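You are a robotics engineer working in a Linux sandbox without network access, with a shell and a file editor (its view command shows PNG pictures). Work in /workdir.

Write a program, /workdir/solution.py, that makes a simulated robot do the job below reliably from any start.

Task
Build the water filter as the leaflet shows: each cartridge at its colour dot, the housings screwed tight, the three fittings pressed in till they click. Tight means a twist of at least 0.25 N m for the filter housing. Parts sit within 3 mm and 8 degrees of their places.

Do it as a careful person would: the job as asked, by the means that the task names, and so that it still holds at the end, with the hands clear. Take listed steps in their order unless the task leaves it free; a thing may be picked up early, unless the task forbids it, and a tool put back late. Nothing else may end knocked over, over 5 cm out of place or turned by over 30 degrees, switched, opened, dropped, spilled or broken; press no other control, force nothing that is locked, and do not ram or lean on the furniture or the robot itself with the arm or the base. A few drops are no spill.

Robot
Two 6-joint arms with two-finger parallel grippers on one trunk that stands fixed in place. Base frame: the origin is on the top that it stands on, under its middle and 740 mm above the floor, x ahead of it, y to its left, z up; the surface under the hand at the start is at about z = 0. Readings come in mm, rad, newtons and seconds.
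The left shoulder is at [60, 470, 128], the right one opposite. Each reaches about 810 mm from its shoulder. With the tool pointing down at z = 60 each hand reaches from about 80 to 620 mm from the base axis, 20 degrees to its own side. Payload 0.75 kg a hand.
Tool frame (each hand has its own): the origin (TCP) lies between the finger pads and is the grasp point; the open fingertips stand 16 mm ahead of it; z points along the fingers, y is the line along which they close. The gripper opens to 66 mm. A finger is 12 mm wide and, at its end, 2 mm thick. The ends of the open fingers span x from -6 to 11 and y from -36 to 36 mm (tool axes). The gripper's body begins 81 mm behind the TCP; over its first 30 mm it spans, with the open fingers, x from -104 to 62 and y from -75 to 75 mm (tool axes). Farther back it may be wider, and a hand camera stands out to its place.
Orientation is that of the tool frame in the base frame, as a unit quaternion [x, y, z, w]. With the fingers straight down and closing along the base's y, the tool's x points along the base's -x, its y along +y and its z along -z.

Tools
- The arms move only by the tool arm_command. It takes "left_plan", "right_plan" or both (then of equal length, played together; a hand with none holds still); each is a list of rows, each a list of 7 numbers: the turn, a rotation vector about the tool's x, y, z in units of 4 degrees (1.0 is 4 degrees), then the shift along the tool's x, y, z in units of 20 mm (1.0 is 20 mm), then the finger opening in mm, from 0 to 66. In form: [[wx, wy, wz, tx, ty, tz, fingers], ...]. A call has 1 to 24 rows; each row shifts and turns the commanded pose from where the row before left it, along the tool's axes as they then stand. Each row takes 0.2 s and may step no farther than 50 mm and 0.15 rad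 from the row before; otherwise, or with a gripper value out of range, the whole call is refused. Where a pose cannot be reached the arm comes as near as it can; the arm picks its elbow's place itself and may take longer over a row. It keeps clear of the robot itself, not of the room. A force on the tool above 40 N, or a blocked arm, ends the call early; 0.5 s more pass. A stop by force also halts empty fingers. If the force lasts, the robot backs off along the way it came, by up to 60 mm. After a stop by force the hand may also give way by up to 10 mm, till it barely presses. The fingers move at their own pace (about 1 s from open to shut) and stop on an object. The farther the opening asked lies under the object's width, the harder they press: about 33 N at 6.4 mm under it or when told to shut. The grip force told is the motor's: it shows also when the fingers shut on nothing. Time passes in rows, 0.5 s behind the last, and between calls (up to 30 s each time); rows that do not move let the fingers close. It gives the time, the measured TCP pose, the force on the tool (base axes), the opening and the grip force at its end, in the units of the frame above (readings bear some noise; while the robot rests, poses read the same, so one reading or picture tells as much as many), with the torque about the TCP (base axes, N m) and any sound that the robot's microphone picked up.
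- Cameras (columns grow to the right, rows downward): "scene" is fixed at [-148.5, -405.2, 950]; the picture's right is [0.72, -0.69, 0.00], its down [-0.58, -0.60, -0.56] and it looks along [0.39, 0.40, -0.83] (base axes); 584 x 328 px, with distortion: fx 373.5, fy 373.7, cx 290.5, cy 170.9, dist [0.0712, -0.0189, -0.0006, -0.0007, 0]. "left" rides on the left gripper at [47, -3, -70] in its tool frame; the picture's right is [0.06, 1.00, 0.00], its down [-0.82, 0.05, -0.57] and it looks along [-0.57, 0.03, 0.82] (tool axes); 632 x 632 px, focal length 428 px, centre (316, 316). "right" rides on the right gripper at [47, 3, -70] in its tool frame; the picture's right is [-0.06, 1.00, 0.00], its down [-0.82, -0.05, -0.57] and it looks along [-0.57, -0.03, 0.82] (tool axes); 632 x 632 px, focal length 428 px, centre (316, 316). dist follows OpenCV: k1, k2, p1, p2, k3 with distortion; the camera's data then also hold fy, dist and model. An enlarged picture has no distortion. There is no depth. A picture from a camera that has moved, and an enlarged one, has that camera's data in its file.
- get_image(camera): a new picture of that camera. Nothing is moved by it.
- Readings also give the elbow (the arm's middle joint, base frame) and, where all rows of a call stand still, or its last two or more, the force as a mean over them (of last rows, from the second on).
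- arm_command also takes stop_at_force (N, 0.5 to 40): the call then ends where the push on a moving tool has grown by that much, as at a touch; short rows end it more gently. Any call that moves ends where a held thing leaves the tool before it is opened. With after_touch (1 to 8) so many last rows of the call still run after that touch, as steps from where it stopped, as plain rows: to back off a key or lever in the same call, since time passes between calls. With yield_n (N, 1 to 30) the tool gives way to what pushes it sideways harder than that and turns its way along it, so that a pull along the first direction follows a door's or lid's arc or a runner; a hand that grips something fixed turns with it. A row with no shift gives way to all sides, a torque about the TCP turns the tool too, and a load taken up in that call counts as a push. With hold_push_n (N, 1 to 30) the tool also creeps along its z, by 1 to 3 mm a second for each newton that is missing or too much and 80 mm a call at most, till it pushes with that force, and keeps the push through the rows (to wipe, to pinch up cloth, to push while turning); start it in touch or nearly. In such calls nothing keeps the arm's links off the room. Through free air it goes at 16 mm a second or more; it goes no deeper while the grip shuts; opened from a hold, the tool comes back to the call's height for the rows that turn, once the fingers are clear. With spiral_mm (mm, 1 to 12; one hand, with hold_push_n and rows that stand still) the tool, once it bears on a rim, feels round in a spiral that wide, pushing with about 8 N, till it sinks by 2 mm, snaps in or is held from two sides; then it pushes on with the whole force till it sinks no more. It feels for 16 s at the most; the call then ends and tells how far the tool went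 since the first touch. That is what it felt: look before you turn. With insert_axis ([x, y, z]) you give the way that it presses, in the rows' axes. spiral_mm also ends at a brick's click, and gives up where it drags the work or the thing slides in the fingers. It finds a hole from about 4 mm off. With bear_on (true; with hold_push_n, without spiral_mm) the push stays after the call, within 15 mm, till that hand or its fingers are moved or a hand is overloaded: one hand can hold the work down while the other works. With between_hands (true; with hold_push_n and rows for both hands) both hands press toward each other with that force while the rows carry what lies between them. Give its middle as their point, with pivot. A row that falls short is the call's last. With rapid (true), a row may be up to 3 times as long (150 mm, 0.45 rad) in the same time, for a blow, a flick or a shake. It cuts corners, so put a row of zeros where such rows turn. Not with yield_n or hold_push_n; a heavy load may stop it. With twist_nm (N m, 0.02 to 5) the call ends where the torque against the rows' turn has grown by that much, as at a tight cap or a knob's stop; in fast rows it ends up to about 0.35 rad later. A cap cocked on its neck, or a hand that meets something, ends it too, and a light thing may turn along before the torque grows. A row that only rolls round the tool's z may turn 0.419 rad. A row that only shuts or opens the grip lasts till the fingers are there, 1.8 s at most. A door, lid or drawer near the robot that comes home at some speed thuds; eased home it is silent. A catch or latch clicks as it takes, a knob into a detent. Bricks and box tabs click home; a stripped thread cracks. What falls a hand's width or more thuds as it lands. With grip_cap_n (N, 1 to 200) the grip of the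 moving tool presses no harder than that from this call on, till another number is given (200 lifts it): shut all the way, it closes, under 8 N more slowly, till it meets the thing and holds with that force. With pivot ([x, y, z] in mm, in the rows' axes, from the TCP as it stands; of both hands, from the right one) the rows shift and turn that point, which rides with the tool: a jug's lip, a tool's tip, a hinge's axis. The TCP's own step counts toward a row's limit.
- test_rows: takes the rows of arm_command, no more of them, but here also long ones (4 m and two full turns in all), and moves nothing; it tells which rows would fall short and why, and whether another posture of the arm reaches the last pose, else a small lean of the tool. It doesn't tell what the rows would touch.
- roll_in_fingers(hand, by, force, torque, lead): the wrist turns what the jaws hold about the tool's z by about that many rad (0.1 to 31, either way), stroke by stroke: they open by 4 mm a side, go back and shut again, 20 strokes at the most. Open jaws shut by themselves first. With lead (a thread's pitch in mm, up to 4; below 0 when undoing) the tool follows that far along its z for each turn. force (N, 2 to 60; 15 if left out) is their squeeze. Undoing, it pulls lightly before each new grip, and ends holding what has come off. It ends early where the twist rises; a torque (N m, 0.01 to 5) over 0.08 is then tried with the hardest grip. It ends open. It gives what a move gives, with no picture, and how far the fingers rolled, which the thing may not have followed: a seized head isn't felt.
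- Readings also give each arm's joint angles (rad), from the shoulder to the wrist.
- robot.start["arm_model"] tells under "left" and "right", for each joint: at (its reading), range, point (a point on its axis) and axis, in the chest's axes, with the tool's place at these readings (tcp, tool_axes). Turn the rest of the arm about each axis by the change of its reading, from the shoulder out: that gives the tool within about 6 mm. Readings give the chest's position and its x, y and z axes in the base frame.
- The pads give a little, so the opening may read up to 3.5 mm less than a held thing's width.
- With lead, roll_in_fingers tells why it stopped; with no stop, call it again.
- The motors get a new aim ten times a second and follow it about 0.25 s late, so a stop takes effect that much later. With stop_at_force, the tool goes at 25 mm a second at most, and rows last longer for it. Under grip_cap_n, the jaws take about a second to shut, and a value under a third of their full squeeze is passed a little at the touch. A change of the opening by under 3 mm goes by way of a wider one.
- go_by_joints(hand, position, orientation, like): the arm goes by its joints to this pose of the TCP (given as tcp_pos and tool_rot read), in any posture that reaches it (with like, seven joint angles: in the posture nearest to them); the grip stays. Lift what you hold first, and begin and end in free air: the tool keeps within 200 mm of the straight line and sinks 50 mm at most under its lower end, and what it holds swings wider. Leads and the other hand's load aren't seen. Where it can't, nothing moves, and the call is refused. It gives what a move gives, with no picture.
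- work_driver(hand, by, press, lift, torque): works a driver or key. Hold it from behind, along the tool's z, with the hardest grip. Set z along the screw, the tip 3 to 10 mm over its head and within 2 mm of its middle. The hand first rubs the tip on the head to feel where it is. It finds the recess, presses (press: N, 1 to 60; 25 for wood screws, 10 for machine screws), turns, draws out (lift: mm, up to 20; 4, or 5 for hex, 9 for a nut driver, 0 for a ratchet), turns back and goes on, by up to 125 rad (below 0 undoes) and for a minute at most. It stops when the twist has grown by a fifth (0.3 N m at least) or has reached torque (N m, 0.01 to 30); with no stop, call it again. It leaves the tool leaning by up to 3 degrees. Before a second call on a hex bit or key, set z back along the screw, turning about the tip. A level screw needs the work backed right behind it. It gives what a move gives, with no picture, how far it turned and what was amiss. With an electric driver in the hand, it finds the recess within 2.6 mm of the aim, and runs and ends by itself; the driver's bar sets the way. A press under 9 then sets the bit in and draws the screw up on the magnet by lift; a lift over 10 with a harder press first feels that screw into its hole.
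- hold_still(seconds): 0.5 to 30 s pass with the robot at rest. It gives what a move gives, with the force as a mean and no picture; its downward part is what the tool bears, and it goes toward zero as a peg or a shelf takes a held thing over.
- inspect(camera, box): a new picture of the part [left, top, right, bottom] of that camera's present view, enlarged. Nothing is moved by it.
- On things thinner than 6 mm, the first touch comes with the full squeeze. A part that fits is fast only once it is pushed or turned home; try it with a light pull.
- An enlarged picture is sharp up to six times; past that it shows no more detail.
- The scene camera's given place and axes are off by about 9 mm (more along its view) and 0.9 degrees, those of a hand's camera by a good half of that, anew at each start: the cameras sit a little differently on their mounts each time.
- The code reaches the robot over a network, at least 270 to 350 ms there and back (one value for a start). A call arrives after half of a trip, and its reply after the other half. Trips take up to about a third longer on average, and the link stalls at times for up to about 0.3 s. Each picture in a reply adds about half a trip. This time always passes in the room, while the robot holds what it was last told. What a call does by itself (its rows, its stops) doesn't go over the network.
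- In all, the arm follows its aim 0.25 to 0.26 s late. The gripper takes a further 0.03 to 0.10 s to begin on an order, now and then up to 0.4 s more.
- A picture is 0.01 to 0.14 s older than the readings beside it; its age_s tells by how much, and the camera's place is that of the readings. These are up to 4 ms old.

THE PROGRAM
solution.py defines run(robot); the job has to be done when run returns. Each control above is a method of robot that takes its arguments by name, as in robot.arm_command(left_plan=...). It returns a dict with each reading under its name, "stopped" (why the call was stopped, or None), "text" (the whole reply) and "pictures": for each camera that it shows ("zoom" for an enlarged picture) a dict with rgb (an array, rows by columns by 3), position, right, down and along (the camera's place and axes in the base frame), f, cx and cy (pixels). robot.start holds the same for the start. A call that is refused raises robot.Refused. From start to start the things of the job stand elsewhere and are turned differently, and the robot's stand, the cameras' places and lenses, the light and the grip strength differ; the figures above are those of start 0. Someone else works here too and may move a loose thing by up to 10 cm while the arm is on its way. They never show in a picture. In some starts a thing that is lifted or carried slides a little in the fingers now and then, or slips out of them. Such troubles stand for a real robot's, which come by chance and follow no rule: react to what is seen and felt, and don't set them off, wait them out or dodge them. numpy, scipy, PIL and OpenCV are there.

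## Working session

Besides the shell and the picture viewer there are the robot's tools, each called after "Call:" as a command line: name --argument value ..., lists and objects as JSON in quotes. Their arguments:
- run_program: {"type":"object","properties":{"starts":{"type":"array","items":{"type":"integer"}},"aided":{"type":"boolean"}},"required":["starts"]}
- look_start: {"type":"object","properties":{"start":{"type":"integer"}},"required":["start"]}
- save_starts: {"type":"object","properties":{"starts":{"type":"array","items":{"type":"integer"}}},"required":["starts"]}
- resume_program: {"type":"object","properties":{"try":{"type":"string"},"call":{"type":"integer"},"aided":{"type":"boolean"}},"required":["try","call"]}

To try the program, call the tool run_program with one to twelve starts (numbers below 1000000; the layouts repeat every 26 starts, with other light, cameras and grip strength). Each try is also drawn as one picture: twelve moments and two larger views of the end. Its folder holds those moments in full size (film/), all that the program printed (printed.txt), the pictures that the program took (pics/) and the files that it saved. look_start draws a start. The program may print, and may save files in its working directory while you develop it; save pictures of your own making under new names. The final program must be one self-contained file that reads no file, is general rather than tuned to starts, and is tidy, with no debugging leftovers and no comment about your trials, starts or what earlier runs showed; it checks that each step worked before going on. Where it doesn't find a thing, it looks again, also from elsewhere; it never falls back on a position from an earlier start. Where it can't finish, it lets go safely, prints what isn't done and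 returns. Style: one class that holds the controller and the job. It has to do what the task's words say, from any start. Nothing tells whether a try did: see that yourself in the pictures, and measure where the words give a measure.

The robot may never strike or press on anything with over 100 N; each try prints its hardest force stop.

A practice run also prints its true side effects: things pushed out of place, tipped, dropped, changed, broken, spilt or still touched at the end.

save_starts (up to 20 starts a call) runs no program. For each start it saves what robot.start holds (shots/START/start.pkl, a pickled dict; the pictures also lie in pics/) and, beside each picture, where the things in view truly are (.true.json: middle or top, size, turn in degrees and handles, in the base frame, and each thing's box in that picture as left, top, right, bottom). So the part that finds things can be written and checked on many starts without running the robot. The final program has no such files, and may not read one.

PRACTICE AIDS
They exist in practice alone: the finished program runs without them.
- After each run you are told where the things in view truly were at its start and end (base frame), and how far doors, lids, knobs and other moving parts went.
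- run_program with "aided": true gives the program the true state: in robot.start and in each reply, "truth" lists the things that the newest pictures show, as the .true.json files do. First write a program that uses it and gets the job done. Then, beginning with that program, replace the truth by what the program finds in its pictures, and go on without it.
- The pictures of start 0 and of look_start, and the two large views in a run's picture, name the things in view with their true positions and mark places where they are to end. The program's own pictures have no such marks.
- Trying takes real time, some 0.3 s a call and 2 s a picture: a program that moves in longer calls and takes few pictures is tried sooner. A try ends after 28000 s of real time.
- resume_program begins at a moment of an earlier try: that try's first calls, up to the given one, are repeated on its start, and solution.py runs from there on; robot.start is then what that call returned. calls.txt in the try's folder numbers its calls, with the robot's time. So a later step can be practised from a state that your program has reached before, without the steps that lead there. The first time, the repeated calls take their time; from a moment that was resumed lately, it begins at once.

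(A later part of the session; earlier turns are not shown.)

Call:
run_program --starts '[198,199,200,201,202,203,204,205,206,207,208,209]' --aided false

```text
start 198: the program ran to its end; ended at 2292 s after 878 calls; force stops 0; side effects: none; picture: runs/043_start198/film.png
truly, at the start (base frame, mm): water filter base middle [339.0, 40.0, 26.0], turned 38.0 degrees; housing seal middle [283.0, 277.0, 31.0], turned -90.0 degrees; orange filter cartridge middle [368.0, 390.0, 55.0], turned -90.0 degrees; housing seal middle [368.0, 277.0, 31.0], turned -90.0 degrees; black filter cartridge middle [409.0, 526.0, 50.0], turned -98.0 degrees; housing seal middle [453.0, 277.0, 31.0], turned -90.0 degrees; green filter cartridge middle [61.0, 255.0, 50.0], turned 26.0 degrees; filter housing middle [283.0, -250.0, 80.0], turned -90.0 degrees; filter housing middle [365.0, -290.0, 80.0], turned 135.0 degrees; filter housing middle [453.0, -275.0, 80.0], turned -21.0 degrees; inlet elbow middle [562.0, -266.0, 8.0], turned -2.0 degrees; filter spout middle [393.0, -485.0, 10.0], turned -176.0 degrees; drain stopper middle [156.0, -143.0, 16.0], turned 16.0 degrees; housing board middle [368.0, -310.0, 10.0], turned -90.0 degrees; water filter leaflet middle [625.0, -5.0, 133.0], turned -91.0 degrees; cartridge board middle [368.0, 330.0, 14.0], turned -90.0 degrees
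truly, at the end (base frame, mm): water filter base middle [339.0, 40.0, 26.0], turned 39.0 degrees; orange filter cartridge middle [273.0, -13.0, 78.0], turned -111.0 degrees; filter housing middle [273.0, -13.0, 93.0], turned -99.0 degrees; filter housing middle [339.0, 40.0, 93.0], turned 119.0 degrees; filter housing middle [405.0, 94.0, 93.0], turned -19.0 degrees; inlet elbow middle [232.0, -57.0, 49.0], turned 41.0 degrees; filter spout middle [453.0, 130.0, 112.0], turned 39.0 degrees; drain stopper middle [470.0, 109.0, 44.0], turned -32.0 degrees; cartridge board middle [368.0, 330.0, 14.0], turned -90.0 degrees; housing board middle [368.0, -310.0, 10.0], turned -90.0 degrees
Setback: the left arm stopped in row 11 (left hand): the held thing left the tool; the commanded pose is now the measured one
Setback: the right arm stopped in row 9 (right hand): the held thing left the tool; the commanded pose is now the measured one
The filter is built.

start 199: the program ran to its end; ended at 2153 s after 853 calls; force stops 0; side effects: none; picture: runs/043_start199/film.png
truly, at the start (base frame, mm): water filter base middle [373.0, 13.0, 26.0], turned -87.0 degrees; housing seal middle [283.0, 277.0, 31.0], turned -90.0 degrees; orange filter cartridge middle [457.0, 499.0, 50.0], turned 79.0 degrees; housing seal middle [368.0, 277.0, 31.0], turned -90.0 degrees; black filter cartridge middle [453.0, 390.0, 55.0], turned -90.0 degrees; housing seal middle [453.0, 277.0, 31.0], turned -90.0 degrees; green filter cartridge middle [333.0, 478.0, 50.0], turned 33.0 degrees; filter housing middle [237.0, -345.0, 80.0], turned 63.0 degrees; filter housing middle [361.0, -269.0, 80.0], turned -165.0 degrees; filter housing middle [439.0, -339.0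, 80.0], turned -97.0 degrees; inlet elbow middle [180.0, -43.0, 8.0], turned 149.0 degrees; filter spout middle [235.0, -431.0, 19.0], turned 62.0 degrees; drain stopper middle [464.0, -99.0, 16.0], turned 110.0 degrees; cartridge board middle [368.0, 330.0, 14.0], turned -90.0 degrees; water filter leaflet middle [618.0, 10.0, 133.0], turned -90.0 degrees; housing board middle [324.0, -335.0, 10.0], turned -96.0 degrees
truly, at the end (base frame, mm): water filter base middle [373.0, 12.0, 26.0], turned -86.0 degrees; orange filter cartridge middle [368.0, 97.0, 78.0], turned 36.0 degrees; black filter cartridge middle [374.0, 12.0, 78.0], turned -116.0 degrees; green filter cartridge middle [378.0, -72.0, 78.0], turned -129.0 degrees; filter housing middle [379.0, -72.0, 93.0], turned 61.0 degrees; filter housing middle [368.0, 97.0, 93.0], turned 149.0 degrees; filter housing middle [373.0, 12.0, 93.0], turned -70.0 degrees; inlet elbow middle [356.0, 157.0, 49.0], turned -88.0 degrees; filter spout middle [380.0, -132.0, 112.0], turned -86.0 degrees; drain stopper middle [354.0, -134.0, 44.0], turned 39.0 degrees; housing board middle [324.0, -335.0, 10.0], turned -96.0 degrees; cartridge board middle [368.0, 330.0, 14.0], turned -90.0 degrees
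Setback: the seal does not go in
The filter is built.

start 200: the program ran to its end; ended at 2021 s after 769 calls; force stops 0; side effects: none; picture: runs/043_start200/film.png
truly, at the start (base frame, mm): water filter base middle [253.0, -34.0, 26.0], turned 153.0 degrees; housing seal middle [283.0, 277.0, 31.0], turned -90.0 degrees; orange filter cartridge middle [284.0, 521.0, 50.0], turned 75.0 degrees; housing seal middle [368.0, 277.0, 31.0], turned -90.0 degrees; black filter cartridge middle [350.0, 493.0, 50.0], turned 94.0 degrees; housing seal middle [453.0, 277.0, 31.0], turned -90.0 degrees; green filter cartridge middle [160.0, 328.0, 50.0], turned 10.0 degrees; filter housing middle [218.0, -213.0, 80.0], turned -139.0 degrees; filter housing middle [280.0, -341.0, 80.0], turned -135.0 degrees; filter housing middle [324.0, -228.0, 80.0], turned -100.0 degrees; inlet elbow middle [600.0, -301.0, 8.0], turned 33.0 degrees; filter spout middle [571.0, -401.0, 10.0], turned 92.0 degrees; drain stopper middle [452.0, -439.0, 16.0], turned 8.0 degrees; housing board middle [324.0, -294.0, 10.0], turned -88.0 degrees; cartridge board middle [368.0, 330.0, 14.0], turned -90.0 degrees; water filter leaflet middle [613.0, -22.0, 133.0], turned -90.0 degrees
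truly, at the end (base frame, mm): water filter base middle [253.0, -35.0, 26.0], turned 153.0 degrees; housing seal middle [329.0, -74.0, 31.0], turned 92.0 degrees; orange filter cartridge middle [329.0, -74.0, 78.0], turned -116.0 degrees; housing seal middle [253.0, -35.0, 31.0], turned -112.0 degrees; black filter cartridge middle [253.0, -36.0, 78.0], turned 132.0 degrees; housing seal middle [178.0, 3.0, 31.0], turned -116.0 degrees; green filter cartridge middle [177.0, 3.0, 78.0], turned 178.0 degrees; filter housing middle [329.0, -74.0, 93.0], turned -112.0 degrees; filter housing middle [177.0, 3.0, 93.0], turned 177.0 degrees; filter housing middle [253.0, -35.0, 93.0], turned -72.0 degrees; inlet elbow middle [386.0, -94.0, 49.0], turned 152.0 degrees; filter spout middle [126.0, 32.0, 112.0], turned 150.0 degrees; drain stopper middle [136.0, 55.0, 44.0], turned -6.0 degrees; cartridge board middle [368.0, 330.0, 14.0], turned -90.0 degrees; housing board middle [324.0, -294.0, 10.0], turned -88.0 degrees
Setback: the left arm stopped in row 12 (left hand): the held thing left the tool; the commanded pose is now the measured one
The filter is built.

start 201: the program ran to its end; ended at 2200 s after 810 calls; force stops 0; side effects: none; picture: runs/043_start201/film.png
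truly, at the start (base frame, mm): water filter base middle [273.0, -7.0, 26.0], turned -111.0 degrees; housing seal middle [243.0, 255.0, 31.0], turned -92.0 degrees; orange filter cartridge middle [357.0, 439.0, 50.0], turned -60.0 degrees; housing seal middle [328.0, 253.0, 31.0], turned -92.0 degrees; black filter cartridge middle [557.0, 491.0, 50.0], turned 20.0 degrees; housing seal middle [412.0, 250.0, 31.0], turned -92.0 degrees; green filter cartridge middle [246.0, 368.0, 55.0], turned -92.0 degrees; filter housing middle [288.0, -295.0, 80.0], turned -65.0 degrees; filter housing middle [368.0, -250.0, 80.0], turned -90.0 degrees; filter housing middle [445.0, -281.0, 80.0], turned 0.0 degrees; inlet elbow middle [602.0, -267.0, 8.0], turned 28.0 degrees; filter spout middle [568.0, -426.0, 10.0], turned 49.0 degrees; drain stopper middle [102.0, -328.0, 16.0], turned 16.0 degrees; housing board middle [368.0, -310.0, 10.0], turned -90.0 degrees; cartridge board middle [329.0, 306.0, 14.0], turned -92.0 degrees; water filter leaflet middle [618.0, 10.0, 133.0], turned -90.0 degrees
truly, at the end (base frame, mm): water filter base middle [273.0, -7.0, 26.0], turned -111.0 degrees; orange filter cartridge middle [304.0, 73.0, 78.0], turned -110.0 degrees; black filter cartridge middle [273.0, -7.0, 78.0], turned -49.0 degrees; green filter cartridge middle [243.0, -86.0, 78.0], turned 82.0 degrees; filter housing middle [273.0, -7.0, 93.0], turned -104.0 degrees; filter housing middle [304.0, 73.0, 93.0], turned -72.0 degrees; filter housing middle [243.0, -86.0, 93.0], turned -157.0 degrees; inlet elbow middle [318.0, 132.0, 49.0], turned -111.0 degrees; filter spout middle [219.0, -141.0, 112.0], turned -111.0 degrees; cartridge board middle [329.0,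 306.0, 14.0], turned -92.0 degrees; housing board middle [368.0, -310.0, 10.0], turned -90.0 degrees
Setback: the right arm stopped in row 14 (right hand): the held thing left the tool; the commanded pose is now the measured one
Setback: the right arm stopped in row 12 (right hand): the held thing left the tool; the commanded pose is now the measured one
The filter is built.

start 202: the program ran to its end; ended at 2231 s after 848 calls; force stops 0; side effects: none; picture: runs/043_start202/film.png
truly, at the start (base frame, mm): water filter base middle [390.0, -5.0, 26.0], turned -87.0 degrees; housing seal middle [271.0, 256.0, 31.0], turned -85.0 degrees; orange filter cartridge middle [299.0, 506.0, 50.0], turned 86.0 degrees; housing seal middle [356.0, 263.0, 31.0], turned -85.0 degrees; black filter cartridge middle [430.0, 384.0, 55.0], turned -85.0 degrees; housing seal middle [440.0, 271.0, 31.0], turned -85.0 degrees; green filter cartridge middle [261.0, 368.0, 55.0], turned -85.0 degrees; filter housing middle [262.0, -357.0, 80.0], turned 79.0 degrees; filter housing middle [335.0, -270.0, 80.0], turned -47.0 degrees; filter housing middle [472.0, -223.0, 80.0], turned -68.0 degrees; inlet elbow middle [378.0, -458.0, 8.0], turned -107.0 degrees; filter spout middle [666.0, -270.0, 10.0], turned 118.0 degrees; drain stopper middle [302.0, -66.0, 16.0], turned -177.0 degrees; housing board middle [368.0, -310.0, 10.0], turned -90.0 degrees; cartridge board middle [351.0, 316.0, 14.0], turned -85.0 degrees; water filter leaflet middle [613.0, 46.0, 133.0], turned -91.0 degrees
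truly, at the end (base frame, mm): water filter base middle [389.0, -3.0, 26.0], turned -87.0 degrees; orange filter cartridge middle [384.0, 82.0, 78.0], turned -1.0 degrees; housing seal middle [384.0, 82.0, 31.0], turned -159.0 degrees; black filter cartridge middle [389.0, -3.0, 78.0], turned -82.0 degrees; housing seal middle [388.0, -3.0, 30.0], turned -41.0 degrees; green filter cartridge middle [394.0, -88.0, 78.0], turned 37.0 degrees; filter housing middle [394.0, -88.0, 93.0], turned 75.0 degrees; filter housing middle [389.0, -3.0, 93.0], turned -67.0 degrees; filter housing middle [384.0, 82.0, 93.0], turned -161.0 degrees; inlet elbow middle [372.0, 141.0, 49.0], turned -88.0 degrees; filter spout middle [395.0, -148.0, 112.0], turned -88.0 degrees; drain stopper middle [369.0, -150.0, 44.0], turned 171.0 degrees; cartridge board middle [351.0, 316.0, 14.0], turned -85.0 degrees; housing board middle [368.0, -310.0, 10.0], turned -90.0 degrees
The filter is built.

start 203: the program ran to its end; ended at 2010 s after 777 calls; force stops 0; side effects: none; picture: runs/043_start203/film.png
truly, at the start (base frame, mm): water filter base middle [306.0, 11.0, 26.0], turned -125.0 degrees; housing seal middle [283.0, 277.0, 31.0], turned -90.0 degrees; orange filter cartridge middle [368.0, 390.0, 55.0], turned -90.0 degrees; housing seal middle [368.0, 277.0, 31.0], turned -90.0 degrees; black filter cartridge middle [453.0, 390.0, 55.0], turned -90.0 degrees; housing seal middle [453.0, 277.0, 31.0], turned -90.0 degrees; green filter cartridge middle [240.0, 511.0, 50.0], turned -126.0 degrees; filter housing middle [260.0, -273.0, 80.0], turned -14.0 degrees; filter housing middle [346.0, -359.0, 80.0], turned 160.0 degrees; filter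 housing middle [371.0, -244.0, 80.0], turned -123.0 degrees; inlet elbow middle [123.0, -293.0, 8.0], turned 112.0 degrees; filter spout middle [573.0, -376.0, 10.0], turned 91.0 degrees; drain stopper middle [470.0, -175.0, 16.0], turned 29.0 degrees; cartridge board middle [368.0, 330.0, 14.0], turned -90.0 degrees; water filter leaflet middle [624.0, -36.0, 133.0], turned -91.0 degrees; housing board middle [368.0, -310.0, 10.0], turned -90.0 degrees
truly, at the end (base frame, mm): water filter base middle [307.0, 12.0, 26.0], turned -125.0 degrees; orange filter cartridge middle [356.0, 82.0, 78.0], turned -94.0 degrees; black filter cartridge middle [307.0, 12.0, 78.0], turned -169.0 degrees; green filter cartridge middle [259.0, -58.0, 78.0], turned 4.0 degrees; filter housing middle [307.0, 12.0, 93.0], turned 153.0 degrees; filter housing middle [258.0, -57.0, 93.0], turned -33.0 degrees; filter housing middle [356.0, 82.0, 93.0], turned -164.0 degrees; filter spout middle [221.0, -104.0, 111.0], turned -125.0 degrees; drain stopper middle [201.0, -90.0, 44.0], turned 145.0 degrees; cartridge board middle [368.0, 330.0, 14.0], turned -90.0 degrees; housing board middle [368.0, -310.0, 10.0], turned -90.0 degrees
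The filter is built.

start 204: the program ran to its end; ended at 2117 s after 794 calls; force stops 0; side effects: none; picture: runs/043_start204/film.png
truly, at the start (base frame, mm): water filter base middle [256.0, 54.0, 26.0], turned -163.0 degrees; housing seal middle [283.0, 277.0, 31.0], turned -90.0 degrees; orange filter cartridge middle [296.0, 495.0, 50.0], turned -133.0 degrees; housing seal middle [368.0, 277.0, 31.0], turned -90.0 degrees; black filter cartridge middle [453.0, 390.0, 55.0], turned -90.0 degrees; housing seal middle [453.0, 277.0, 31.0], turned -90.0 degrees; green filter cartridge middle [75.0, 306.0, 50.0], turned 171.0 degrees; filter housing middle [256.0, -225.0, 80.0], turned -8.0 degrees; filter housing middle [418.0, -338.0, 80.0], turned -55.0 degrees; filter housing middle [446.0, -244.0, 80.0], turned 138.0 degrees; inlet elbow middle [604.0, -425.0, 8.0], turned -51.0 degrees; filter spout middle [330.0, -112.0, 10.0], turned 31.0 degrees; drain stopper middle [133.0, -155.0, 16.0], turned -46.0 degrees; housing board middle [368.0, -310.0, 10.0], turned -90.0 degrees; cartridge board middle [368.0, 330.0, 14.0], turned -90.0 degrees; water filter leaflet middle [624.0, 34.0, 133.0], turned -91.0 degrees
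truly, at the end (base frame, mm): water filter base middle [256.0, 54.0, 26.0], turned -163.0 degrees; orange filter cartridge middle [338.0, 79.0, 78.0], turned -176.0 degrees; black filter cartridge middle [257.0, 54.0, 78.0], turned 53.0 degrees; green filter cartridge middle [176.0, 29.0, 78.0], turned -155.0 degrees; filter housing middle [337.0, 79.0, 93.0], turned -44.0 degrees; filter housing middle [175.0, 29.0, 93.0], turned -14.0 degrees; filter housing middle [256.0, 54.0, 93.0], turned -107.0 degrees; inlet elbow middle [392.0, 105.0, 49.0], turned -162.0 degrees; filter spout middle [117.0, 13.0, 112.0], turned -162.0 degrees; drain stopper middle [109.0, 38.0, 44.0], turned -42.0 degrees; cartridge board middle [368.0, 330.0, 14.0], turned -90.0 degrees; housing board middle [368.0, -310.0, 10.0], turned -90.0 degrees
Setback: the right arm stopped in row 9 (right hand): the held thing left the tool; the commanded pose is now the measured one
The filter is built.

start 205: the program ran to its end; ended at 2001 s after 741 calls; force stops 0; side effects: none; picture: runs/043_start205/film.png
truly, at the start (base frame, mm): water filter base middle [261.0, 78.0, 26.0], turned 6.0 degrees; housing seal middle [283.0, 277.0, 31.0], turned -90.0 degrees; orange filter cartridge middle [368.0, 390.0, 55.0], turned -90.0 degrees; housing seal middle [368.0, 277.0, 31.0], turned -90.0 degrees; housing seal middle [453.0, 277.0, 31.0], turned -90.0 degrees; green filter cartridge middle [283.0, 390.0, 55.0], turned -90.0 degrees; filter housing middle [239.0, -193.0, 80.0], turned -96.0 degrees; filter housing middle [332.0, -245.0, 80.0], turned 169.0 degrees; filter housing middle [423.0, -288.0, 80.0], turned 74.0 degrees; inlet elbow middle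 [123.0, -293.0, 8.0], turned -155.0 degrees; filter spout middle [454.0, -553.0, 10.0], turned 66.0 degrees; drain stopper middle [214.0, -437.0, 16.0], turned -78.0 degrees; cartridge board middle [368.0, 330.0, 14.0], turned -90.0 degrees; housing board middle [317.0, -262.0, 10.0], turned -96.0 degrees; water filter leaflet middle [606.0, -15.0, 133.0], turned -89.0 degrees
truly, at the end (base frame, mm): water filter base middle [261.0, 78.0, 26.0], turned 6.0 degrees; orange filter cartridge middle [177.0, 69.0, 78.0], turned -25.0 degrees; housing seal middle [261.0, 79.0, 31.0], turned -84.0 degrees; black filter cartridge middle [261.0, 78.0, 78.0], turned 86.0 degrees; housing seal middle [346.0, 87.0, 31.0], turned -84.0 degrees; green filter cartridge middle [345.0, 88.0, 78.0], turned -8.0 degrees; filter housing middle [177.0, 69.0, 93.0], turned -7.0 degrees; filter housing middle [261.0, 78.0, 93.0], turned -176.0 degrees; filter housing middle [346.0, 87.0, 93.0], turned 27.0 degrees; inlet elbow middle [118.0, 55.0, 49.0], turned 10.0 degrees; filter spout middle [405.0, 92.0, 112.0], turned 4.0 degrees; drain stopper middle [408.0, 66.0, 44.0], turned 139.0 degrees; cartridge board middle [368.0, 330.0, 14.0], turned -90.0 degrees; housing board middle [317.0, -262.0, 10.0], turned -96.0 degrees
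The filter is built.

start 206: the program ran to its end; ended at 2223 s after 833 calls; force stops 0; side effects: none; picture: runs/043_start206/film.png
truly, at the start (base frame, mm): water filter base middle [252.0, 36.0, 26.0], turned 3.0 degrees; housing seal middle [253.0, 245.0, 31.0], turned -88.0 degrees; orange filter cartridge middle [311.0, 515.0, 50.0], turned -124.0 degrees; housing seal middle [338.0, 247.0, 31.0], turned -88.0 degrees; housing seal middle [423.0, 250.0, 31.0], turned -88.0 degrees; green filter cartridge middle [250.0, 358.0, 55.0], turned -88.0 degrees; filter housing middle [233.0, -319.0, 80.0], turned -149.0 degrees; filter housing middle [308.0, -227.0, 80.0], turned 159.0 degrees; filter housing middle [406.0, -256.0, 80.0], turned 30.0 degrees; inlet elbow middle [367.0, -93.0, 8.0], turned -56.0 degrees; filter spout middle [510.0, -491.0, 10.0], turned -9.0 degrees; drain stopper middle [583.0, -364.0, 16.0], turned -44.0 degrees; cartridge board middle [337.0, 300.0, 14.0], turned -88.0 degrees; housing board middle [324.0, -287.0, 10.0], turned -94.0 degrees; water filter leaflet middle [606.0, 2.0, 133.0], turned -94.0 degrees
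truly, at the end (base frame, mm): water filter base middle [251.0, 36.0, 26.0], turned 3.0 degrees; orange filter cartridge middle [167.0, 31.0, 78.0], turned -121.0 degrees; housing seal middle [252.0, 35.0, 31.0], turned 95.0 degrees; black filter cartridge middle [251.0, 36.0, 78.0], turned 47.0 degrees; green filter cartridge middle [336.0, 40.0, 78.0], turned 140.0 degrees; filter housing middle [336.0, 41.0, 93.0], turned 150.0 degrees; filter housing middle [166.0, 31.0, 93.0], turned 141.0 degrees; filter housing middle [251.0, 36.0, 93.0], turned 42.0 degrees; inlet elbow middle [108.0, 19.0, 49.0], turned 10.0 degrees; filter spout middle [397.0, 42.0, 112.0], turned 5.0 degrees; drain stopper middle [398.0, 16.0, 44.0], turned -39.0 degrees; cartridge board middle [337.0, 300.0, 14.0], turned -88.0 degrees; housing board middle [324.0, -287.0, 10.0], turned -94.0 degrees
Setback: the seal does not go in
The filter is built.

start 207: the program ran to its end; ended at 2404 s after 946 calls; force stops 0; side effects: none; picture: runs/043_start207/film.png
truly, at the start (base frame, mm): water filter base middle [424.0, 6.0, 26.0], turned 80.0 degrees; housing seal middle [283.0, 277.0, 31.0], turned -90.0 degrees; orange filter cartridge middle [366.0, 473.0, 50.0], turned 106.0 degrees; housing seal middle [368.0, 277.0, 31.0], turned -90.0 degrees; housing seal middle [453.0, 277.0, 31.0], turned -90.0 degrees; green filter cartridge middle [122.0, 301.0, 50.0], turned 153.0 degrees; filter housing middle [312.0, -372.0, 80.0], turned 26.0 degrees; filter housing middle [387.0, -277.0, 80.0], turned -88.0 degrees; filter housing middle [480.0, -254.0, 80.0], turned 70.0 degrees; inlet elbow middle [69.0, -196.0, 8.0], turned -104.0 degrees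; filter spout middle [364.0, -499.0, 10.0], turned -175.0 degrees; drain stopper middle [253.0, -109.0, 16.0], turned -152.0 degrees; cartridge board middle [368.0, 330.0, 14.0], turned -90.0 degrees; housing board middle [389.0, -337.0, 10.0], turned -88.0 degrees; water filter leaflet middle [627.0, 25.0, 133.0], turned -90.0 degrees
truly, at the end (base frame, mm): water filter base middle [421.0, 10.0, 26.0], turned 80.0 degrees; housing seal middle [437.0, 93.0, 30.0], turned 21.0 degrees; orange filter cartridge middle [407.0, -74.0, 78.0], turned -50.0 degrees; housing seal middle [422.0, 10.0, 30.0], turned -24.0 degrees; black filter cartridge middle [422.0, 10.0, 78.0], turned 173.0 degrees; housing seal middle [408.0, -74.0, 31.0], turned 151.0 degrees; green filter cartridge middle [436.0, 93.0, 78.0], turned -8.0 degrees; filter housing middle [436.0, 94.0, 93.0], turned -139.0 degrees; filter housing middle [421.0, 10.0, 93.0], turned 145.0 degrees; filter housing middle [407.0, -74.0, 93.0], turned 53.0 degrees; inlet elbow middle [405.0, -134.0, 49.0], turned 80.0 degrees; filter spout middle [448.0, 152.0, 112.0], turned 79.0 degrees; drain stopper middle [474.0, 148.0, 44.0], turned -162.0 degrees; housing board middle [389.0, -337.0, 10.0], turned -88.0 degrees; cartridge board middle [368.0, 330.0, 14.0], turned -90.0 degrees
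The filter is built.

start 208: the program ran to its end; ended at 2089 s after 791 calls; force stops 0; side effects: none; picture: runs/043_start208/film.png
truly, at the start (base frame, mm): water filter base middle [303.0, 78.0, 26.0], turned 5.0 degrees; housing seal middle [283.0, 277.0, 31.0], turned -90.0 degrees; orange filter cartridge middle [412.0, 495.0, 50.0], turned 147.0 degrees; housing seal middle [368.0, 277.0, 31.0], turned -90.0 degrees; black filter cartridge middle [593.0, 461.0, 50.0], turned 16.0 degrees; housing seal middle [453.0, 277.0, 31.0], turned -90.0 degrees; green filter cartridge middle [192.0, 309.0, 50.0], turned -112.0 degrees; filter housing middle [274.0, -300.0, 80.0], turned -136.0 degrees; filter housing middle [365.0, -277.0, 80.0], turned -71.0 degrees; filter housing middle [456.0, -311.0, 80.0], turned 105.0 degrees; inlet elbow middle [329.0, -119.0, 8.0], turned 63.0 degrees; filter spout middle [194.0, -92.0, 10.0], turned 101.0 degrees; drain stopper middle [220.0, -431.0, 16.0], turned -126.0 degrees; housing board middle [368.0, -310.0, 10.0], turned -90.0 degrees; cartridge board middle [368.0, 330.0, 14.0], turned -90.0 degrees; water filter leaflet middle [627.0, 10.0, 133.0], turned -90.0 degrees
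truly, at the end (base frame, mm): water filter base middle [304.0, 78.0, 26.0], turned 5.0 degrees; orange filter cartridge middle [219.0, 71.0, 78.0], turned -119.0 degrees; housing seal middle [304.0, 78.0, 31.0], turned 95.0 degrees; black filter cartridge middle [304.0, 78.0, 78.0], turned -84.0 degrees; green filter cartridge middle [388.0, 86.0, 78.0], turned 43.0 degrees; filter housing middle [304.0, 78.0, 93.0], turned -170.0 degrees; filter housing middle [219.0, 71.0, 93.0], turned -59.0 degrees; filter housing middle [388.0, 86.0, 93.0], turned 133.0 degrees; inlet elbow middle [160.0, 57.0, 49.0], turned 4.0 degrees; filter spout middle [448.0, 89.0, 112.0], turned 5.0 degrees; drain stopper middle [451.0, 63.0, 44.0], turned 179.0 degrees; cartridge board middle [368.0, 330.0, 14.0], turned -90.0 degrees; housing board middle [368.0, -310.0, 10.0], turned -90.0 degrees
The filter is built.

start 209: the program ran to its end; ended at 2285 s after 863 calls; force stops 0; side effects: none; picture: runs/043_start209/film.png
truly, at the start (base frame, mm): water filter base middle [345.0, 6.0, 26.0], turned 68.0 degrees; housing seal middle [283.0, 277.0, 31.0], turned -90.0 degrees; orange filter cartridge middle [368.0, 390.0, 55.0], turned -90.0 degrees; housing seal middle [368.0, 277.0, 31.0], turned -90.0 degrees; black filter cartridge middle [453.0, 390.0, 55.0], turned -90.0 degrees; housing seal middle [453.0, 277.0, 31.0], turned -90.0 degrees; green filter cartridge middle [449.0, 520.0, 50.0], turned -21.0 degrees; filter housing middle [295.0, -295.0, 80.0], turned -170.0 degrees; filter housing middle [368.0, -250.0, 80.0], turned -90.0 degrees; filter housing middle [479.0, -298.0, 80.0], turned 72.0 degrees; inlet elbow middle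 [560.0, -370.0, 8.0], turned -18.0 degrees; filter spout middle [255.0, -450.0, 10.0], turned 4.0 degrees; housing board middle [368.0, -310.0, 10.0], turned -90.0 degrees; cartridge board middle [368.0, 330.0, 14.0], turned -90.0 degrees; water filter leaflet middle [626.0, 26.0, 133.0], turned -91.0 degrees
truly, at the end (base frame, mm): water filter base middle [343.0, 8.0, 26.0], turned 70.0 degrees; orange filter cartridge middle [313.0, -71.0, 78.0], turned 70.0 degrees; black filter cartridge middle [342.0, 9.0, 78.0], turned -125.0 degrees; housing seal middle [372.0, 88.0, 31.0], turned -169.0 degrees; green filter cartridge middle [372.0, 88.0, 78.0], turned 50.0 degrees; filter housing middle [343.0, 8.0, 93.0], turned 56.0 degrees; filter housing middle [313.0, -71.0, 93.0], turned 63.0 degrees; filter housing middle [372.0, 88.0, 93.0], turned 47.0 degrees; inlet elbow middle [301.0, -131.0, 49.0], turned 70.0 degrees; filter spout middle [394.0, 144.0, 112.0], turned 71.0 degrees; drain stopper middle [418.0, 135.0, 44.0], turned 115.0 degrees; cartridge board middle [368.0, 330.0, 14.0], turned -90.0 degrees; housing board middle [368.0, -310.0, 10.0], turned -90.0 degrees
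Setback: there is no way to bring the stopper to its place
The filter is built.
```

```bash
cd /workdir; for s in 198 201 203 206; do echo == $s; ls runs/043_start$s; ls runs/043_start$s/pics | tail -12; done; grep -n "def " solution.py | sed -n 1,200p
```

```text
== 198
calls.txt
film
film.png
pics
printed.txt
solution.py
931_left.json
931_left.png
933_left.json
933_left.png
936_left.json
936_left.png
938_left.json
938_left.png
942_left.json
942_left.png
944_left.json
944_left.png
== 201
calls.txt
film
film.png
pics
printed.txt
solution.py
855_right.json
855_right.png
858_right.json
858_right.png
861_right.json
861_right.png
868_right.json
868_right.png
872_right.json
872_right.png
874_right.json
874_right.png
== 203
calls.txt
film
film.png
pics
printed.txt
solution.py
826_right.json
826_right.png
828_right.json
828_right.png
830_right.json
830_right.png
832_right.json
832_right.png
836_right.json
836_right.png
838_right.json
838_right.png
== 206
calls.txt
film
film.png
pics
printed.txt
solution.py
884_left.json
884_left.png
886_left.json
886_left.png
889_left.json
889_left.png
891_left.json
891_left.png
895_left.json
895_left.png
897_left.json
897_left.png
26:def unit(v):
30:def ramp(x, zero, one):
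34:def round_angles(count):
38:def pose(turn=ORIGIN, shift=ORIGIN):
50:def spin(axis, angle):
54:def moved(shift):
58:def frame(y, z, origin=ORIGIN):
64:def inverse(T):
68:def apply(T, points):
72:def place(T, point):
76:def twist(T):
81:def untwist(v):
85:def adjoint(T):
91:def levelled(T):
96:def paced(rows):
103:def angle_between(a, b):
128:def make_build(hand, errors=0 * BUILD_SPREAD):
139:def chain(build, q):
147:def tool_pose(build, q):
151:def joints_for(build, T, rounds=3):
169:def joint_room(q):
174:def joint_torques(build, frames, point, force, upto=6):
180:def sag(build, q):
187:def bearing(build, q, force):
193:def calibrate(sightings, base):
230:def make_shape(rods=(), blocks=(), edges=(), cores=(), skin=()):
237:def join(*shapes):
242:def lathe(profile, tint="any", bore=0.0, at=np.eye(4), rims=None):
247:    def spokes(radius, pitch):
264:def block(corners, tint="any", lines=(), pitch=20.0):
279:def box(xs, ys, zs):
283:def rectangle(x, y, z):
287:def distance_to(shape, points):
303:def clearance(points, bodies, far=30.0):
321:def outline(shape, eye):
358:def hand_shape(gap):
364:def hand_margin(points):
369:def opening_for(width):
373:def finger_outline(gap):
378:def limbs(frames):
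384:def limb_distance(points, start, end, radius):
406:def base_shape():
419:def leaflet_shape():
426:def seal_shape():
430:def cartridge_shape(tint):
436:def housing_shape():
444:def stem_shape(radius, tint):
448:def elbow_shape():
454:def stopper_shape():
458:def spout_shape(hook=True):
467:def grips(centre, width, cost, axis=UPRIGHT, spins=SPINS, depth=9.0, lean=np.pi):
475:def make_kind(name, shape, attitudes=(UPRIGHT,), levels=(0,), is_round=False, flips=(UPRIGHT,), solid=None, cue=None,
492:def awkwardness(kind, tool, width):
498:    def in_view(points, skipped):
536:def grip_table(name):
550:def partners(table, choice, tool, width, berth=1.5):
575:def project(view, points):
580:def pixel(image, spots):
587:def blot_out(mask, view, points):
594:def make_view(picture, tool, mount, gap):
608:def edge_field(image, blur, valid):
617:def tint_match(colours, tint):
635:def in_sight(view, points):
645:def seen_outline(view, shape, T):
653:def seen_colours(view, shape, T):
665:def colour_score(views, shape, T):
671:def agreement(view, spots, ahead, blur):
678:def course_score(views, shape, T, blur, beyond=0.0):
691:def search_pose(views, shape, T, about, spread):
712:def match_edges(view, shape, T, reach):
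742:def fit_pose(views, shape, guess, about, spread, search=True):
764:def make_sighting(hand, q, view, fit, floor):
771:def level_maps(views, level, corner, size, tints):
798:def stencil(shape, rest):
811:def likely_poses(views, shape, is_round, rest, low, high, count):
841:def best_views(views, kind, T, count=3):
848:def points_right(views, kind, T):
854:def shown(views, kind, T):
861:def promise(views, kind, T):
867:def fit_thing(views, kind, guess, about, spread):
876:def fit_resting(views, kind, guess, reach=4.0, askew=False):
888:def table_edge(views, axis, inner, outer):
918:def stray_turn(thing):
923:def is_done(thing):
932:    def __init__(self, robot):
945:    def read(self, reply):
957:    def refine_joints(self, arm, T):
963:    def note_catch(self, taken):
968:        def doubt(thing):
976:    def other(self, arm):
979:    def tool(self, arm):
982:    def send(self, arm, aims, **options):
1004:    def set_aim(self, arm):
1014:    def eased(self, arm, q):
1018:    def leads(self, arm, path):
1029:    def drive(self, arm, path, free=True, fine=False):
1042:    def set_fingers(self, arm, opening):
1048:    def reach(self, arm, T):
1054:    def slide(self, arm, T, pace=12.0, free=True):
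1061:    def settle(self, arm, T, point=10 * Z, within=2.0):
1071:    def where(self, thing):
1077:    def arm_bodies(self, arm, q, gap):
1083:    def bodies(self, arm=None, but=(), keep_out=True):
1091:    def free_room(self, points, bodies, far):
1094:    def rooms(self, arm, q, gap, bodies, load=None, thinning=1, far=46.5):
1111:    def leeway(self, *args):
1115:    def load(self, arm):
1118:    def route(self, arm, goal, berth, narrows):
1123:        def clear(q):
1150:    def travel(self, arm, goal):
1169:    def park(self, arm):
1175:    def park_both(self):
1182:    def look(self, arm):
1192:    def viewpoints(self, arm, targets, distances, slant, count=600):
1200:    def only_clear(self, arm, postures, berth=20.0):
1203:    def tour(self, arm, postures):
1210:    def sight_fingers(self, arm, pictures):
1216:    def sight_base(self, view):
1224:    def novel_viewpoint(self, arm, base, used, eager):
1234:    def calibrate(self):
1265:    def note(self, kind, T):
1270:    def survey(self, arm, count=7):
1286:    def past_others(self, views, thing):
1298:    def can_rest(self, thing, T, slack):
1315:    def discover(self, views, thing, low, high, least=LEAST_MERIT):
1323:        def possible(T, slack):
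1337:    def take_stock(self):
1357:    def views_of(self, arm, thing, count, distances, slant=0.7):
1377:    def nearer(self, thing):
1383:    def neighbours(self, thing, within):
1391:    def is_covered(self, thing):
1397:    def confirm(self, thing):
1402:        def refit(part):
1416:    def track_down(self, thing, views, low, high):
1427:    def locate(self, thing):
1441:    def see_hold(self, arm, views):
1455:    def see_base(self, views, spot):
1468:    def find_base(self, spot, arm):
1481:    def read_dots(self):
1498:    def examine(self, thing):
1516:    def rate(self, arm, tools, widths, shifts, thing):
1532:    def way_out(self, thing):
1546:    def picking_costs(self, arm, thing, shifts):
1557:    def seating_costs(self, arm, thing, seat, tools, widths):
1561:    def ending_costs(self, arm, thing, seat):
1568:    def meeting(self, thing, grips):
1584:    def passing(self, thing, grip, costs):
1595:    def passing_twice(self, thing, grip, costs):
1605:    def first_grip(self, thing, endings, shifts):
1623:    def best_stroke(self, thing):
1646:    def grip(self, arm, thing, tool, width):
1658:    def let_go(self, arm, opening=None):
1665:    def check_grip(self, arm):
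1672:    def lift(self, arm, shifts):
1687:    def pick_up(self, thing, endings):
1704:    def regrip(self, arm, thing, tool, width):
1716:    def put_down(self, arm):
1740:    def hand_over(self, giver, index, T):
1758:    def carrying(self, arm, seat, height):
1762:    def offset(self, arm, seat):
1766:    def skew(self, arm, seat):
1771:    def sight_seat(self, arm, seat):
1777:    def lower(self, arm, seat, height, sway=0.0, free=False):
1790:    def hover(self, arm, seat):
1797:    def enter(self, arm, seat, rim):
1823:    def turn(self, arm, thing, angle):
1836:    def twisting(self, arm):
1840:    def tighten(self, arm, thing, torque):
1859:    def holder(self, thing):
1862:    def take_in_hand(self, thing, seat):
1887:    def screw_down(self, thing):
1902:    def press_home(self, arm, seat):
1908:    def adjust(self, thing):
1930:    def put_in(self, thing, seat):
1950:    def check_seat(self, thing):
1966:    def recover(self, arm):
1984:    def make_room(self, thing):
1992:    def install(self, thing, seat):
2026:    def prepare(self):
2040:    def open_steps(self):
2045:    def build(self):
2065:def run(robot):
```

View /workdir/runs/043_start206/film.png

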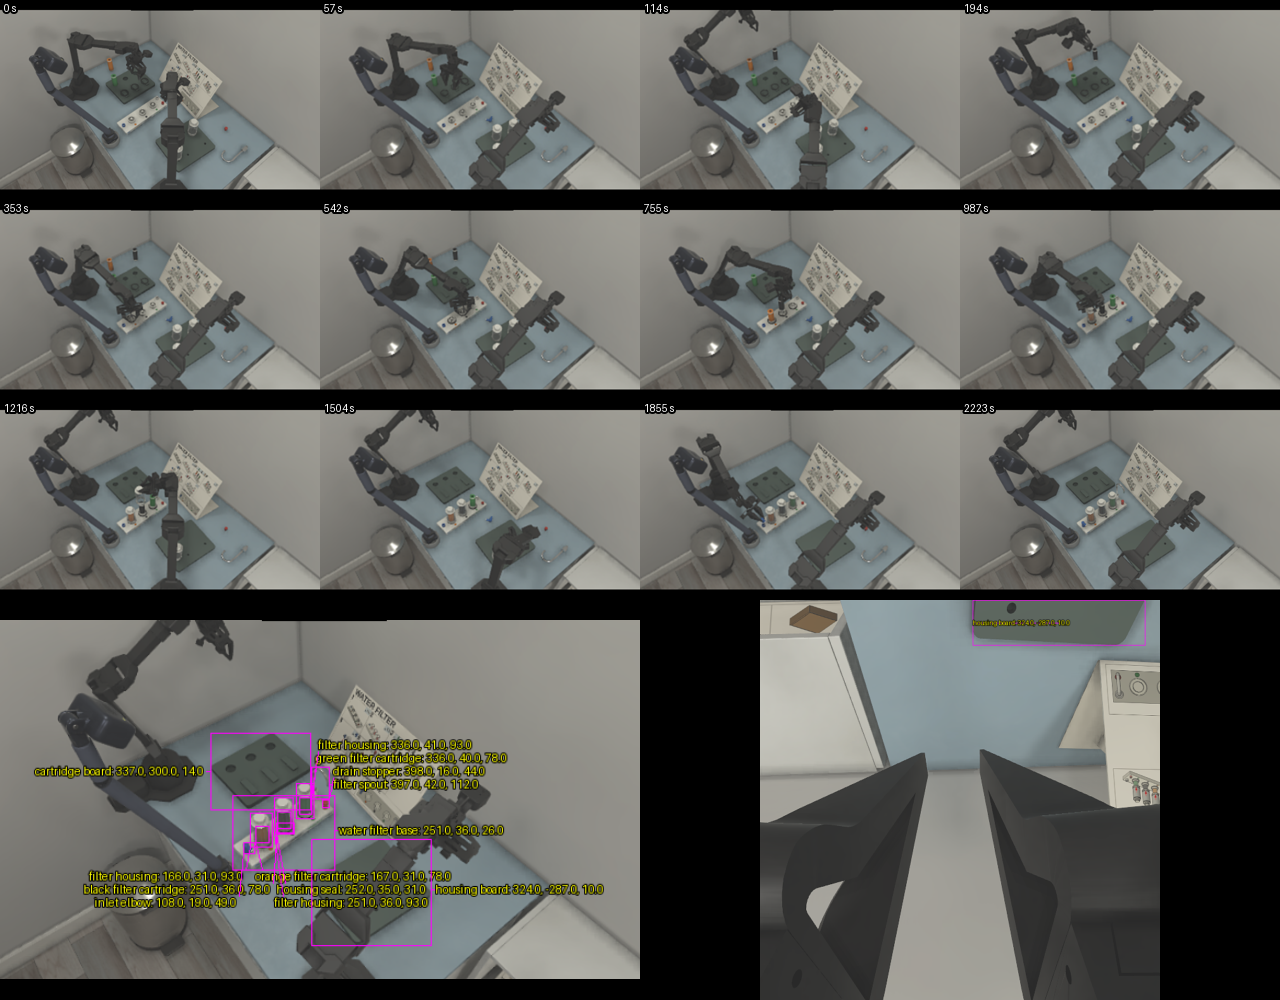

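```bash
cd /workdir; sed -n 915,928p solution.py; sed -n 1498,1514p solution.py; sed -n 1900,2066p solution.py; cat sheet.py
```

```text
    """A step did not come off."""


def stray_turn(thing):
    """The angle by which a part on its seat points the wrong way."""
    return 0.0 if thing.kind.is_round else twist(thing.seat)[2]


def is_done(thing):
    """Whether a part is in its place, points the right way, and is fast there if it is to be."""
    return (thing.seat is not None and abs(stray_turn(thing)) <= (MOST_STRAY if thing.adjusted else GOOD_STRAY)
            and (thing.fast or thing.kind.name not in FASTENED))


    def examine(self, thing):
        """Looks from two sides at a part that has been put in. Gives its twist from its seat; None if it's gone."""
        kind, spot = thing.kind, thing.seat[:3, 3]
        views = self.views_of(self.nearer(thing), thing, 2, (150, 260), 0.9)
        if not self.see_base(views, spot):
            self.find_base(spot, self.nearer(thing))
        views, T, yaw = self.past_others(views, thing), self.where(thing), 0.001 if kind.is_round else 0.1
        for _ in range(2):
            fits = [fit_thing(views, kind, T, T, (lean, lean, yaw, 1.5, 1.5, rise))
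                    for lean, rise in ((0.02, 1.5), (0.1, 6))]
            fit = fits[1] if fits[1].match > fits[0].match + 0.05 else fits[0]
            if points_right(views, kind, fit.pose):
                return twist(inverse(self.where(thing)) @ fit.pose) if fit.match > 0.4 else None
            T = max(T @ spin(Z, round_angles(90)), key=lambda T: course_score(views, kind.shape, T, 3.0))
        return None

    # ---- choosing grips
        raise Setback("the housing does not come tight")

    def press_home(self, arm, seat):
        """Presses the held fitting into its port, harder each time, till it clicks."""
        for height, sway in ((-3, 0), (-6, 0), (2, 0), (-7, 1.2), (-11, 1.2)):
            if not arm.held.fast:
                self.lower(arm, seat, height, sway)

    def adjust(self, thing):
        """Grips a fitting that stands in its port, swivels it the right way and presses it home.

        Where that is not enough, or has not been before, it is pulled out to be put in anew.
        """
        table, stray = grip_table(thing.kind.name), abs(stray_turn(thing))
        seat = pose((twist(thing.seat)[2] - stray_turn(thing)) * Z, PORTS[thing.kind.name])
        thing.pose = self.where(thing)
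        weak = 6 * (table.widths < 12)    # a thin tube would turn in the fingers
        endings = {arm.name: self.ending_costs(arm, thing, seat) + weak for arm in self.arms}
        arm, i = self.first_grip(thing, endings, [45 * Z])
        self.regrip(arm, thing, table.tools[i], table.widths[i])
        arm.held, arm.hold, arm.width, thing.seat = thing, inverse(table.tools[i]), table.widths[i], None
        if stray < MOST_SWIVEL:
            self.slide(arm, self.carrying(arm, seat, self.offset(arm, seat)[2]), free=False)
            self.press_home(arm, seat)
        if not thing.fast or stray > (MOST_STRAY if thing.adjusted else MOST_SWIVEL):
            self.lift(arm, [45 * Z])
            raise Setback(f"the {thing.kind.name} has to be put in anew")
        thing.seat, thing.adjusted = seat, True
        self.let_go(arm)

    def put_in(self, thing, seat):
        """Fetches a part, puts it on its seat and lets go."""
        kind, (arm, seat) = thing.kind, self.take_in_hand(thing, seat)
        if not self.hover(arm, seat):
            self.find_base(seat[:3, 3], arm)
            self.hover(arm, seat)
        thing.fast = False
        for rim in kind.rims:
            self.enter(arm, seat, rim)
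        if kind.name in PORTS:
            self.press_home(arm, seat)
        for sway in (0, 1.5):
            if kind.name not in PORTS and self.offset(arm, seat)[2] > kind.drop + 2.5:
                self.lower(arm, seat, kind.drop - 2, sway)
        self.sight_seat(arm, seat)
        if not thing.fast and (not -4 < self.offset(arm, seat)[2] < kind.drop + 5 or self.skew(arm, seat) > 0.15):
            raise Setback(f"the {kind.name} sticks")
        thing.seat = moved(THREAD_TOP * Z) @ seat if kind is HOUSING else seat
        self.let_go(arm)

    def check_seat(self, thing):
        """Makes sure that a part sits where it was put, and notes how. If it does not, it counts as loose again."""
        miss = self.examine(thing)
        if miss is None or norm(miss[:3]) > 0.085 or norm(miss[3:]) > 2.6:
            miss = self.examine(thing)
        if miss is not None and angle_between(untwist(miss)[:3, 2], Z) < 0.105 and norm(miss[3:5]) < 2.8:
            thing.seat = thing.seat @ spin(Z, miss[2])
            if abs(miss[5]) < 2.5:
                return
            if thing.kind.name in FASTENED:
                thing.seat, thing.fast = moved(miss[5] * Z) @ thing.seat, False
                return
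        thing.pose = self.where(thing) @ (UPRIGHT if miss is None else untwist(miss))
        thing.seat, thing.fast, thing.fallen = None, False, True
        raise Setback(f"the {thing.kind.name} does not sit right")

    def recover(self, arm):
        """After a setback, notes what a hand has lost, lets go of what is seated and draws the hand away."""
        with contextlib.suppress(Setback):
            if arm.held:
                self.check_grip(arm)
                if arm.held.seat is not None:
                    self.let_go(arm)
        with contextlib.suppress(Setback):
            if not arm.held and arm.opening == 0:
                self.set_fingers(arm, opening_for(arm.gap))
            for _ in range(7):
                T = self.tool(arm)
                ways = np.array([T, moved(20 * Z) @ T] + ([] if arm.held else [T @ moved(-20 * Z)]))
                rooms = self.leeway(arm, joints_for(arm.build, ways), arm.gap, self.bodies(arm), self.load(arm), 2)
                if rooms[0] > 8:
                    break
                self.slide(arm, ways[1 + rooms[1:].argmax()], 6, free=False)

    def make_room(self, thing):
        """Moves a loose part that is in the way of a thing, or the spout, which may lie over one that does not show."""
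        hiders = [other for other in self.things if other.kind is SPOUT and other is not thing and other.seat is None]
        for other in (hiders if thing.pose is NOWHERE else self.neighbours(thing, 50.0))[:1]:
            self.locate(other)
            self.pick_up(other, {arm.name: grip_table(other.kind.name).costs for arm in self.arms})
            self.put_down(self.holder(other))

    def install(self, thing, seat):
        """Puts a part in its place and makes it fast. After a setback it tries again, and in other ways."""
        for attempt in range(ATTEMPTS):
            self.whim = min(attempt, 3.0)
            self.left.aim_known = self.right.aim_known = False    # rounding errors add up over many rows
            try:
                for arm in self.arms:
                    if arm.held and (arm.held is not thing or attempt % 3 == 0):
                        self.put_down(arm)
                if thing.seat is None and not self.holder(thing):
                    if attempt in (3, 6, 9):
                        self.find_base(seat[:3, 3], self.nearer(self.base))
                    if attempt in (2, 5, 8):
                        self.make_room(thing)
                    if attempt in (4, 7, 10) and not thing.handled:
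                        thing.pose, thing.not_at = NOWHERE, [thing.pose]
                if thing.seat is None:
                    self.put_in(thing, seat)
                self.check_seat(thing)
                if not is_done(thing):
                    (self.screw_down if thing.kind is HOUSING else self.adjust)(thing)
                    self.check_seat(thing)
                if is_done(thing):
                    return
            except (Setback, self.robot.Refused) as setback:
                print("Setback:", setback)
                if thing.fast and thing.seat is None:    # a fitting whose catch has taken is in its port
                    thing.seat = seat
                for arm in self.arms:
                    self.recover(arm)
                if attempt:
                    self.park_both()
        raise Setback(f"the {thing.kind.name} could not be put in")

    def prepare(self):
        """Calibrates the arms, finds the things and lists the steps of the leaflet as (part, seat) pairs."""
        for step in (self.calibrate, self.take_stock, self.read_dots):
            for attempts_left in (2, 1, 0):
                try:
                    colours = step()
                    break
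                except Setback as setback:
                    print("Setback:", setback)
                    if not attempts_left:
                        raise
        kinds = [SEAL] * 3 + [CARTRIDGES[colour] for colour in colours] + [HOUSING] * 3 + [ELBOW, STOPPER, SPOUT]
        self.steps = list(zip(kinds, moved(NECKS * 3 + list(PORTS.values()))))

    def open_steps(self):
        done = [thing for thing in self.things if is_done(thing)]
        return [(kind, seat) for kind, seat in self.steps
                if not any(thing.kind is kind and norm((thing.seat - seat)[:2, 3]) < 1 for thing in done)]

    def build(self):
        """Does the whole job. Whatever comes of it, the hands end empty and clear of the work."""
        try:
            self.prepare()
            for _ in range(len(self.steps) + len(PORTS)):    # a fitting may come loose again
                for kind, seat in self.open_steps()[:1]:
                    spare = [thing for thing in self.things if thing.kind is kind and not is_done(thing)]
                    self.install(min(spare, key=lambda thing: norm((thing.pose - self.base.pose)[:3, 3])), seat)
        except Setback as setback:
            print("Giving up:", setback)
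        for arm in self.arms:
            for step in (self.put_down, self.put_down, self.put_down, self.let_go):
                with contextlib.suppress(Setback):
                    if arm.held:
                        step(arm)
        self.park_both()
        undone = ", ".join(kind.name for kind, _ in self.open_steps()) if self.steps else "everything"
        print(f"Not done: {undone}" if undone else "The filter is built.")


def run(robot):
    FilterBuilder(robot).build()
#!/usr/bin/env python3
"""sheet.py out cols size files..."""
import sys,cv2,numpy as np,os
def sheet(ims,out='/workdir/tmp/a.png',cols=4,size=400,names=None):
    rows=-(-len(ims)//cols); W=np.zeros((rows*size,cols*size,3),np.uint8)
    for j,im in enumerate(ims):
        n=names[j] if names else (os.path.basename(im)[:-4] if isinstance(im,str) else str(j))
        if isinstance(im,str): im=cv2.imread(im)
        if im.ndim==2: im=cv2.cvtColor(im,cv2.COLOR_GRAY2BGR)
        s=size/max(im.shape[:2]); im=cv2.resize(im,None,fx=s,fy=s,interpolation=cv2.INTER_AREA if s<1 else cv2.INTER_CUBIC)[:size,:size]
        cv2.putText(im,n,(3,14),0,.45,(0,255,255),1); W[j//cols*size:j//cols*size+im.shape[0],j%cols*size:j%cols*size+im.shape[1]]=im
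    cv2.imwrite(out,W)
if __name__=='__main__': sheet(sys.argv[3:],cols=int(sys.argv[1]),size=int(sys.argv[2]))
```

```bash
cd /workdir; for s in 198 199 200 201 202 203 204 205 206 207 208 209; do echo "== $s: clicks $(grep -ci click runs/043_start$s/calls.txt)  cracks $(grep -ci crack runs/043_start$s/calls.txt) thuds $(grep -ci thud runs/043_start$s/calls.txt)"; done; tail -5 runs/043_start206/calls.txt | cut -c1-300; ls runs/043_start206/pics/*.png | wc -l
```

```text
== 198: clicks 0  cracks 0 thuds 0
== 199: clicks 0  cracks 0 thuds 0
== 200: clicks 0  cracks 0 thuds 0
== 201: clicks 0  cracks 0 thuds 0
== 202: clicks 0  cracks 0 thuds 0
== 203: clicks 0  cracks 0 thuds 0
== 204: clicks 0  cracks 0 thuds 0
== 205: clicks 0  cracks 0 thuds 0
== 206: clicks 0  cracks 0 thuds 0
== 207: clicks 0  cracks 0 thuds 0
== 208: clicks 0  cracks 0 thuds 0
== 209: clicks 0  cracks 0 thuds 0
829 2208.6 s get_image
830 2214.2 s arm_command
831 2214.5 s get_image
832 2219.4 s arm_command
833 2222.8 s arm_command
203
```

```bash
cd /workdir; grep -n "STRAY\|MOST_SWIVEL" solution.py | head -4; python sheet.py 6 300 $(ls runs/043_start206/pics/*.png | tail -36); cp tmp/a.png tmp/b206.png; python sheet.py 4 440 $(ls runs/043_start198/pics/*.png | tail -3) $(ls runs/043_start198/film/* | tail -1) $(ls runs/043_start201/pics/*.png | tail -3) $(ls runs/043_start201/film/* | tail -1) $(ls runs/043_start203/pics/*.png | tail -3) $(ls runs/043_start203/film/* | tail -1); ls runs/043_start198/film
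```

```text
907:GOOD_STRAY, MOST_STRAY = 0.1, 0.127                         # rad that a fitting may point aside; more once adjusted
908:MOST_SWIVEL = 0.25                                          # rad by which a fitting may be turned in its port
925:    return (thing.seat is not None and abs(stray_turn(thing)) <= (MOST_STRAY if thing.adjusted else GOOD_STRAY)
1921:        if stray < MOST_SWIVEL:
00_0s.png
01_52s.png
02_116s.png
03_193s.png
04_338s.png
05_520s.png
06_843s.png
07_1044s.png
08_1287s.png
09_1591s.png
10_1958s.png
11_2292s.png
```

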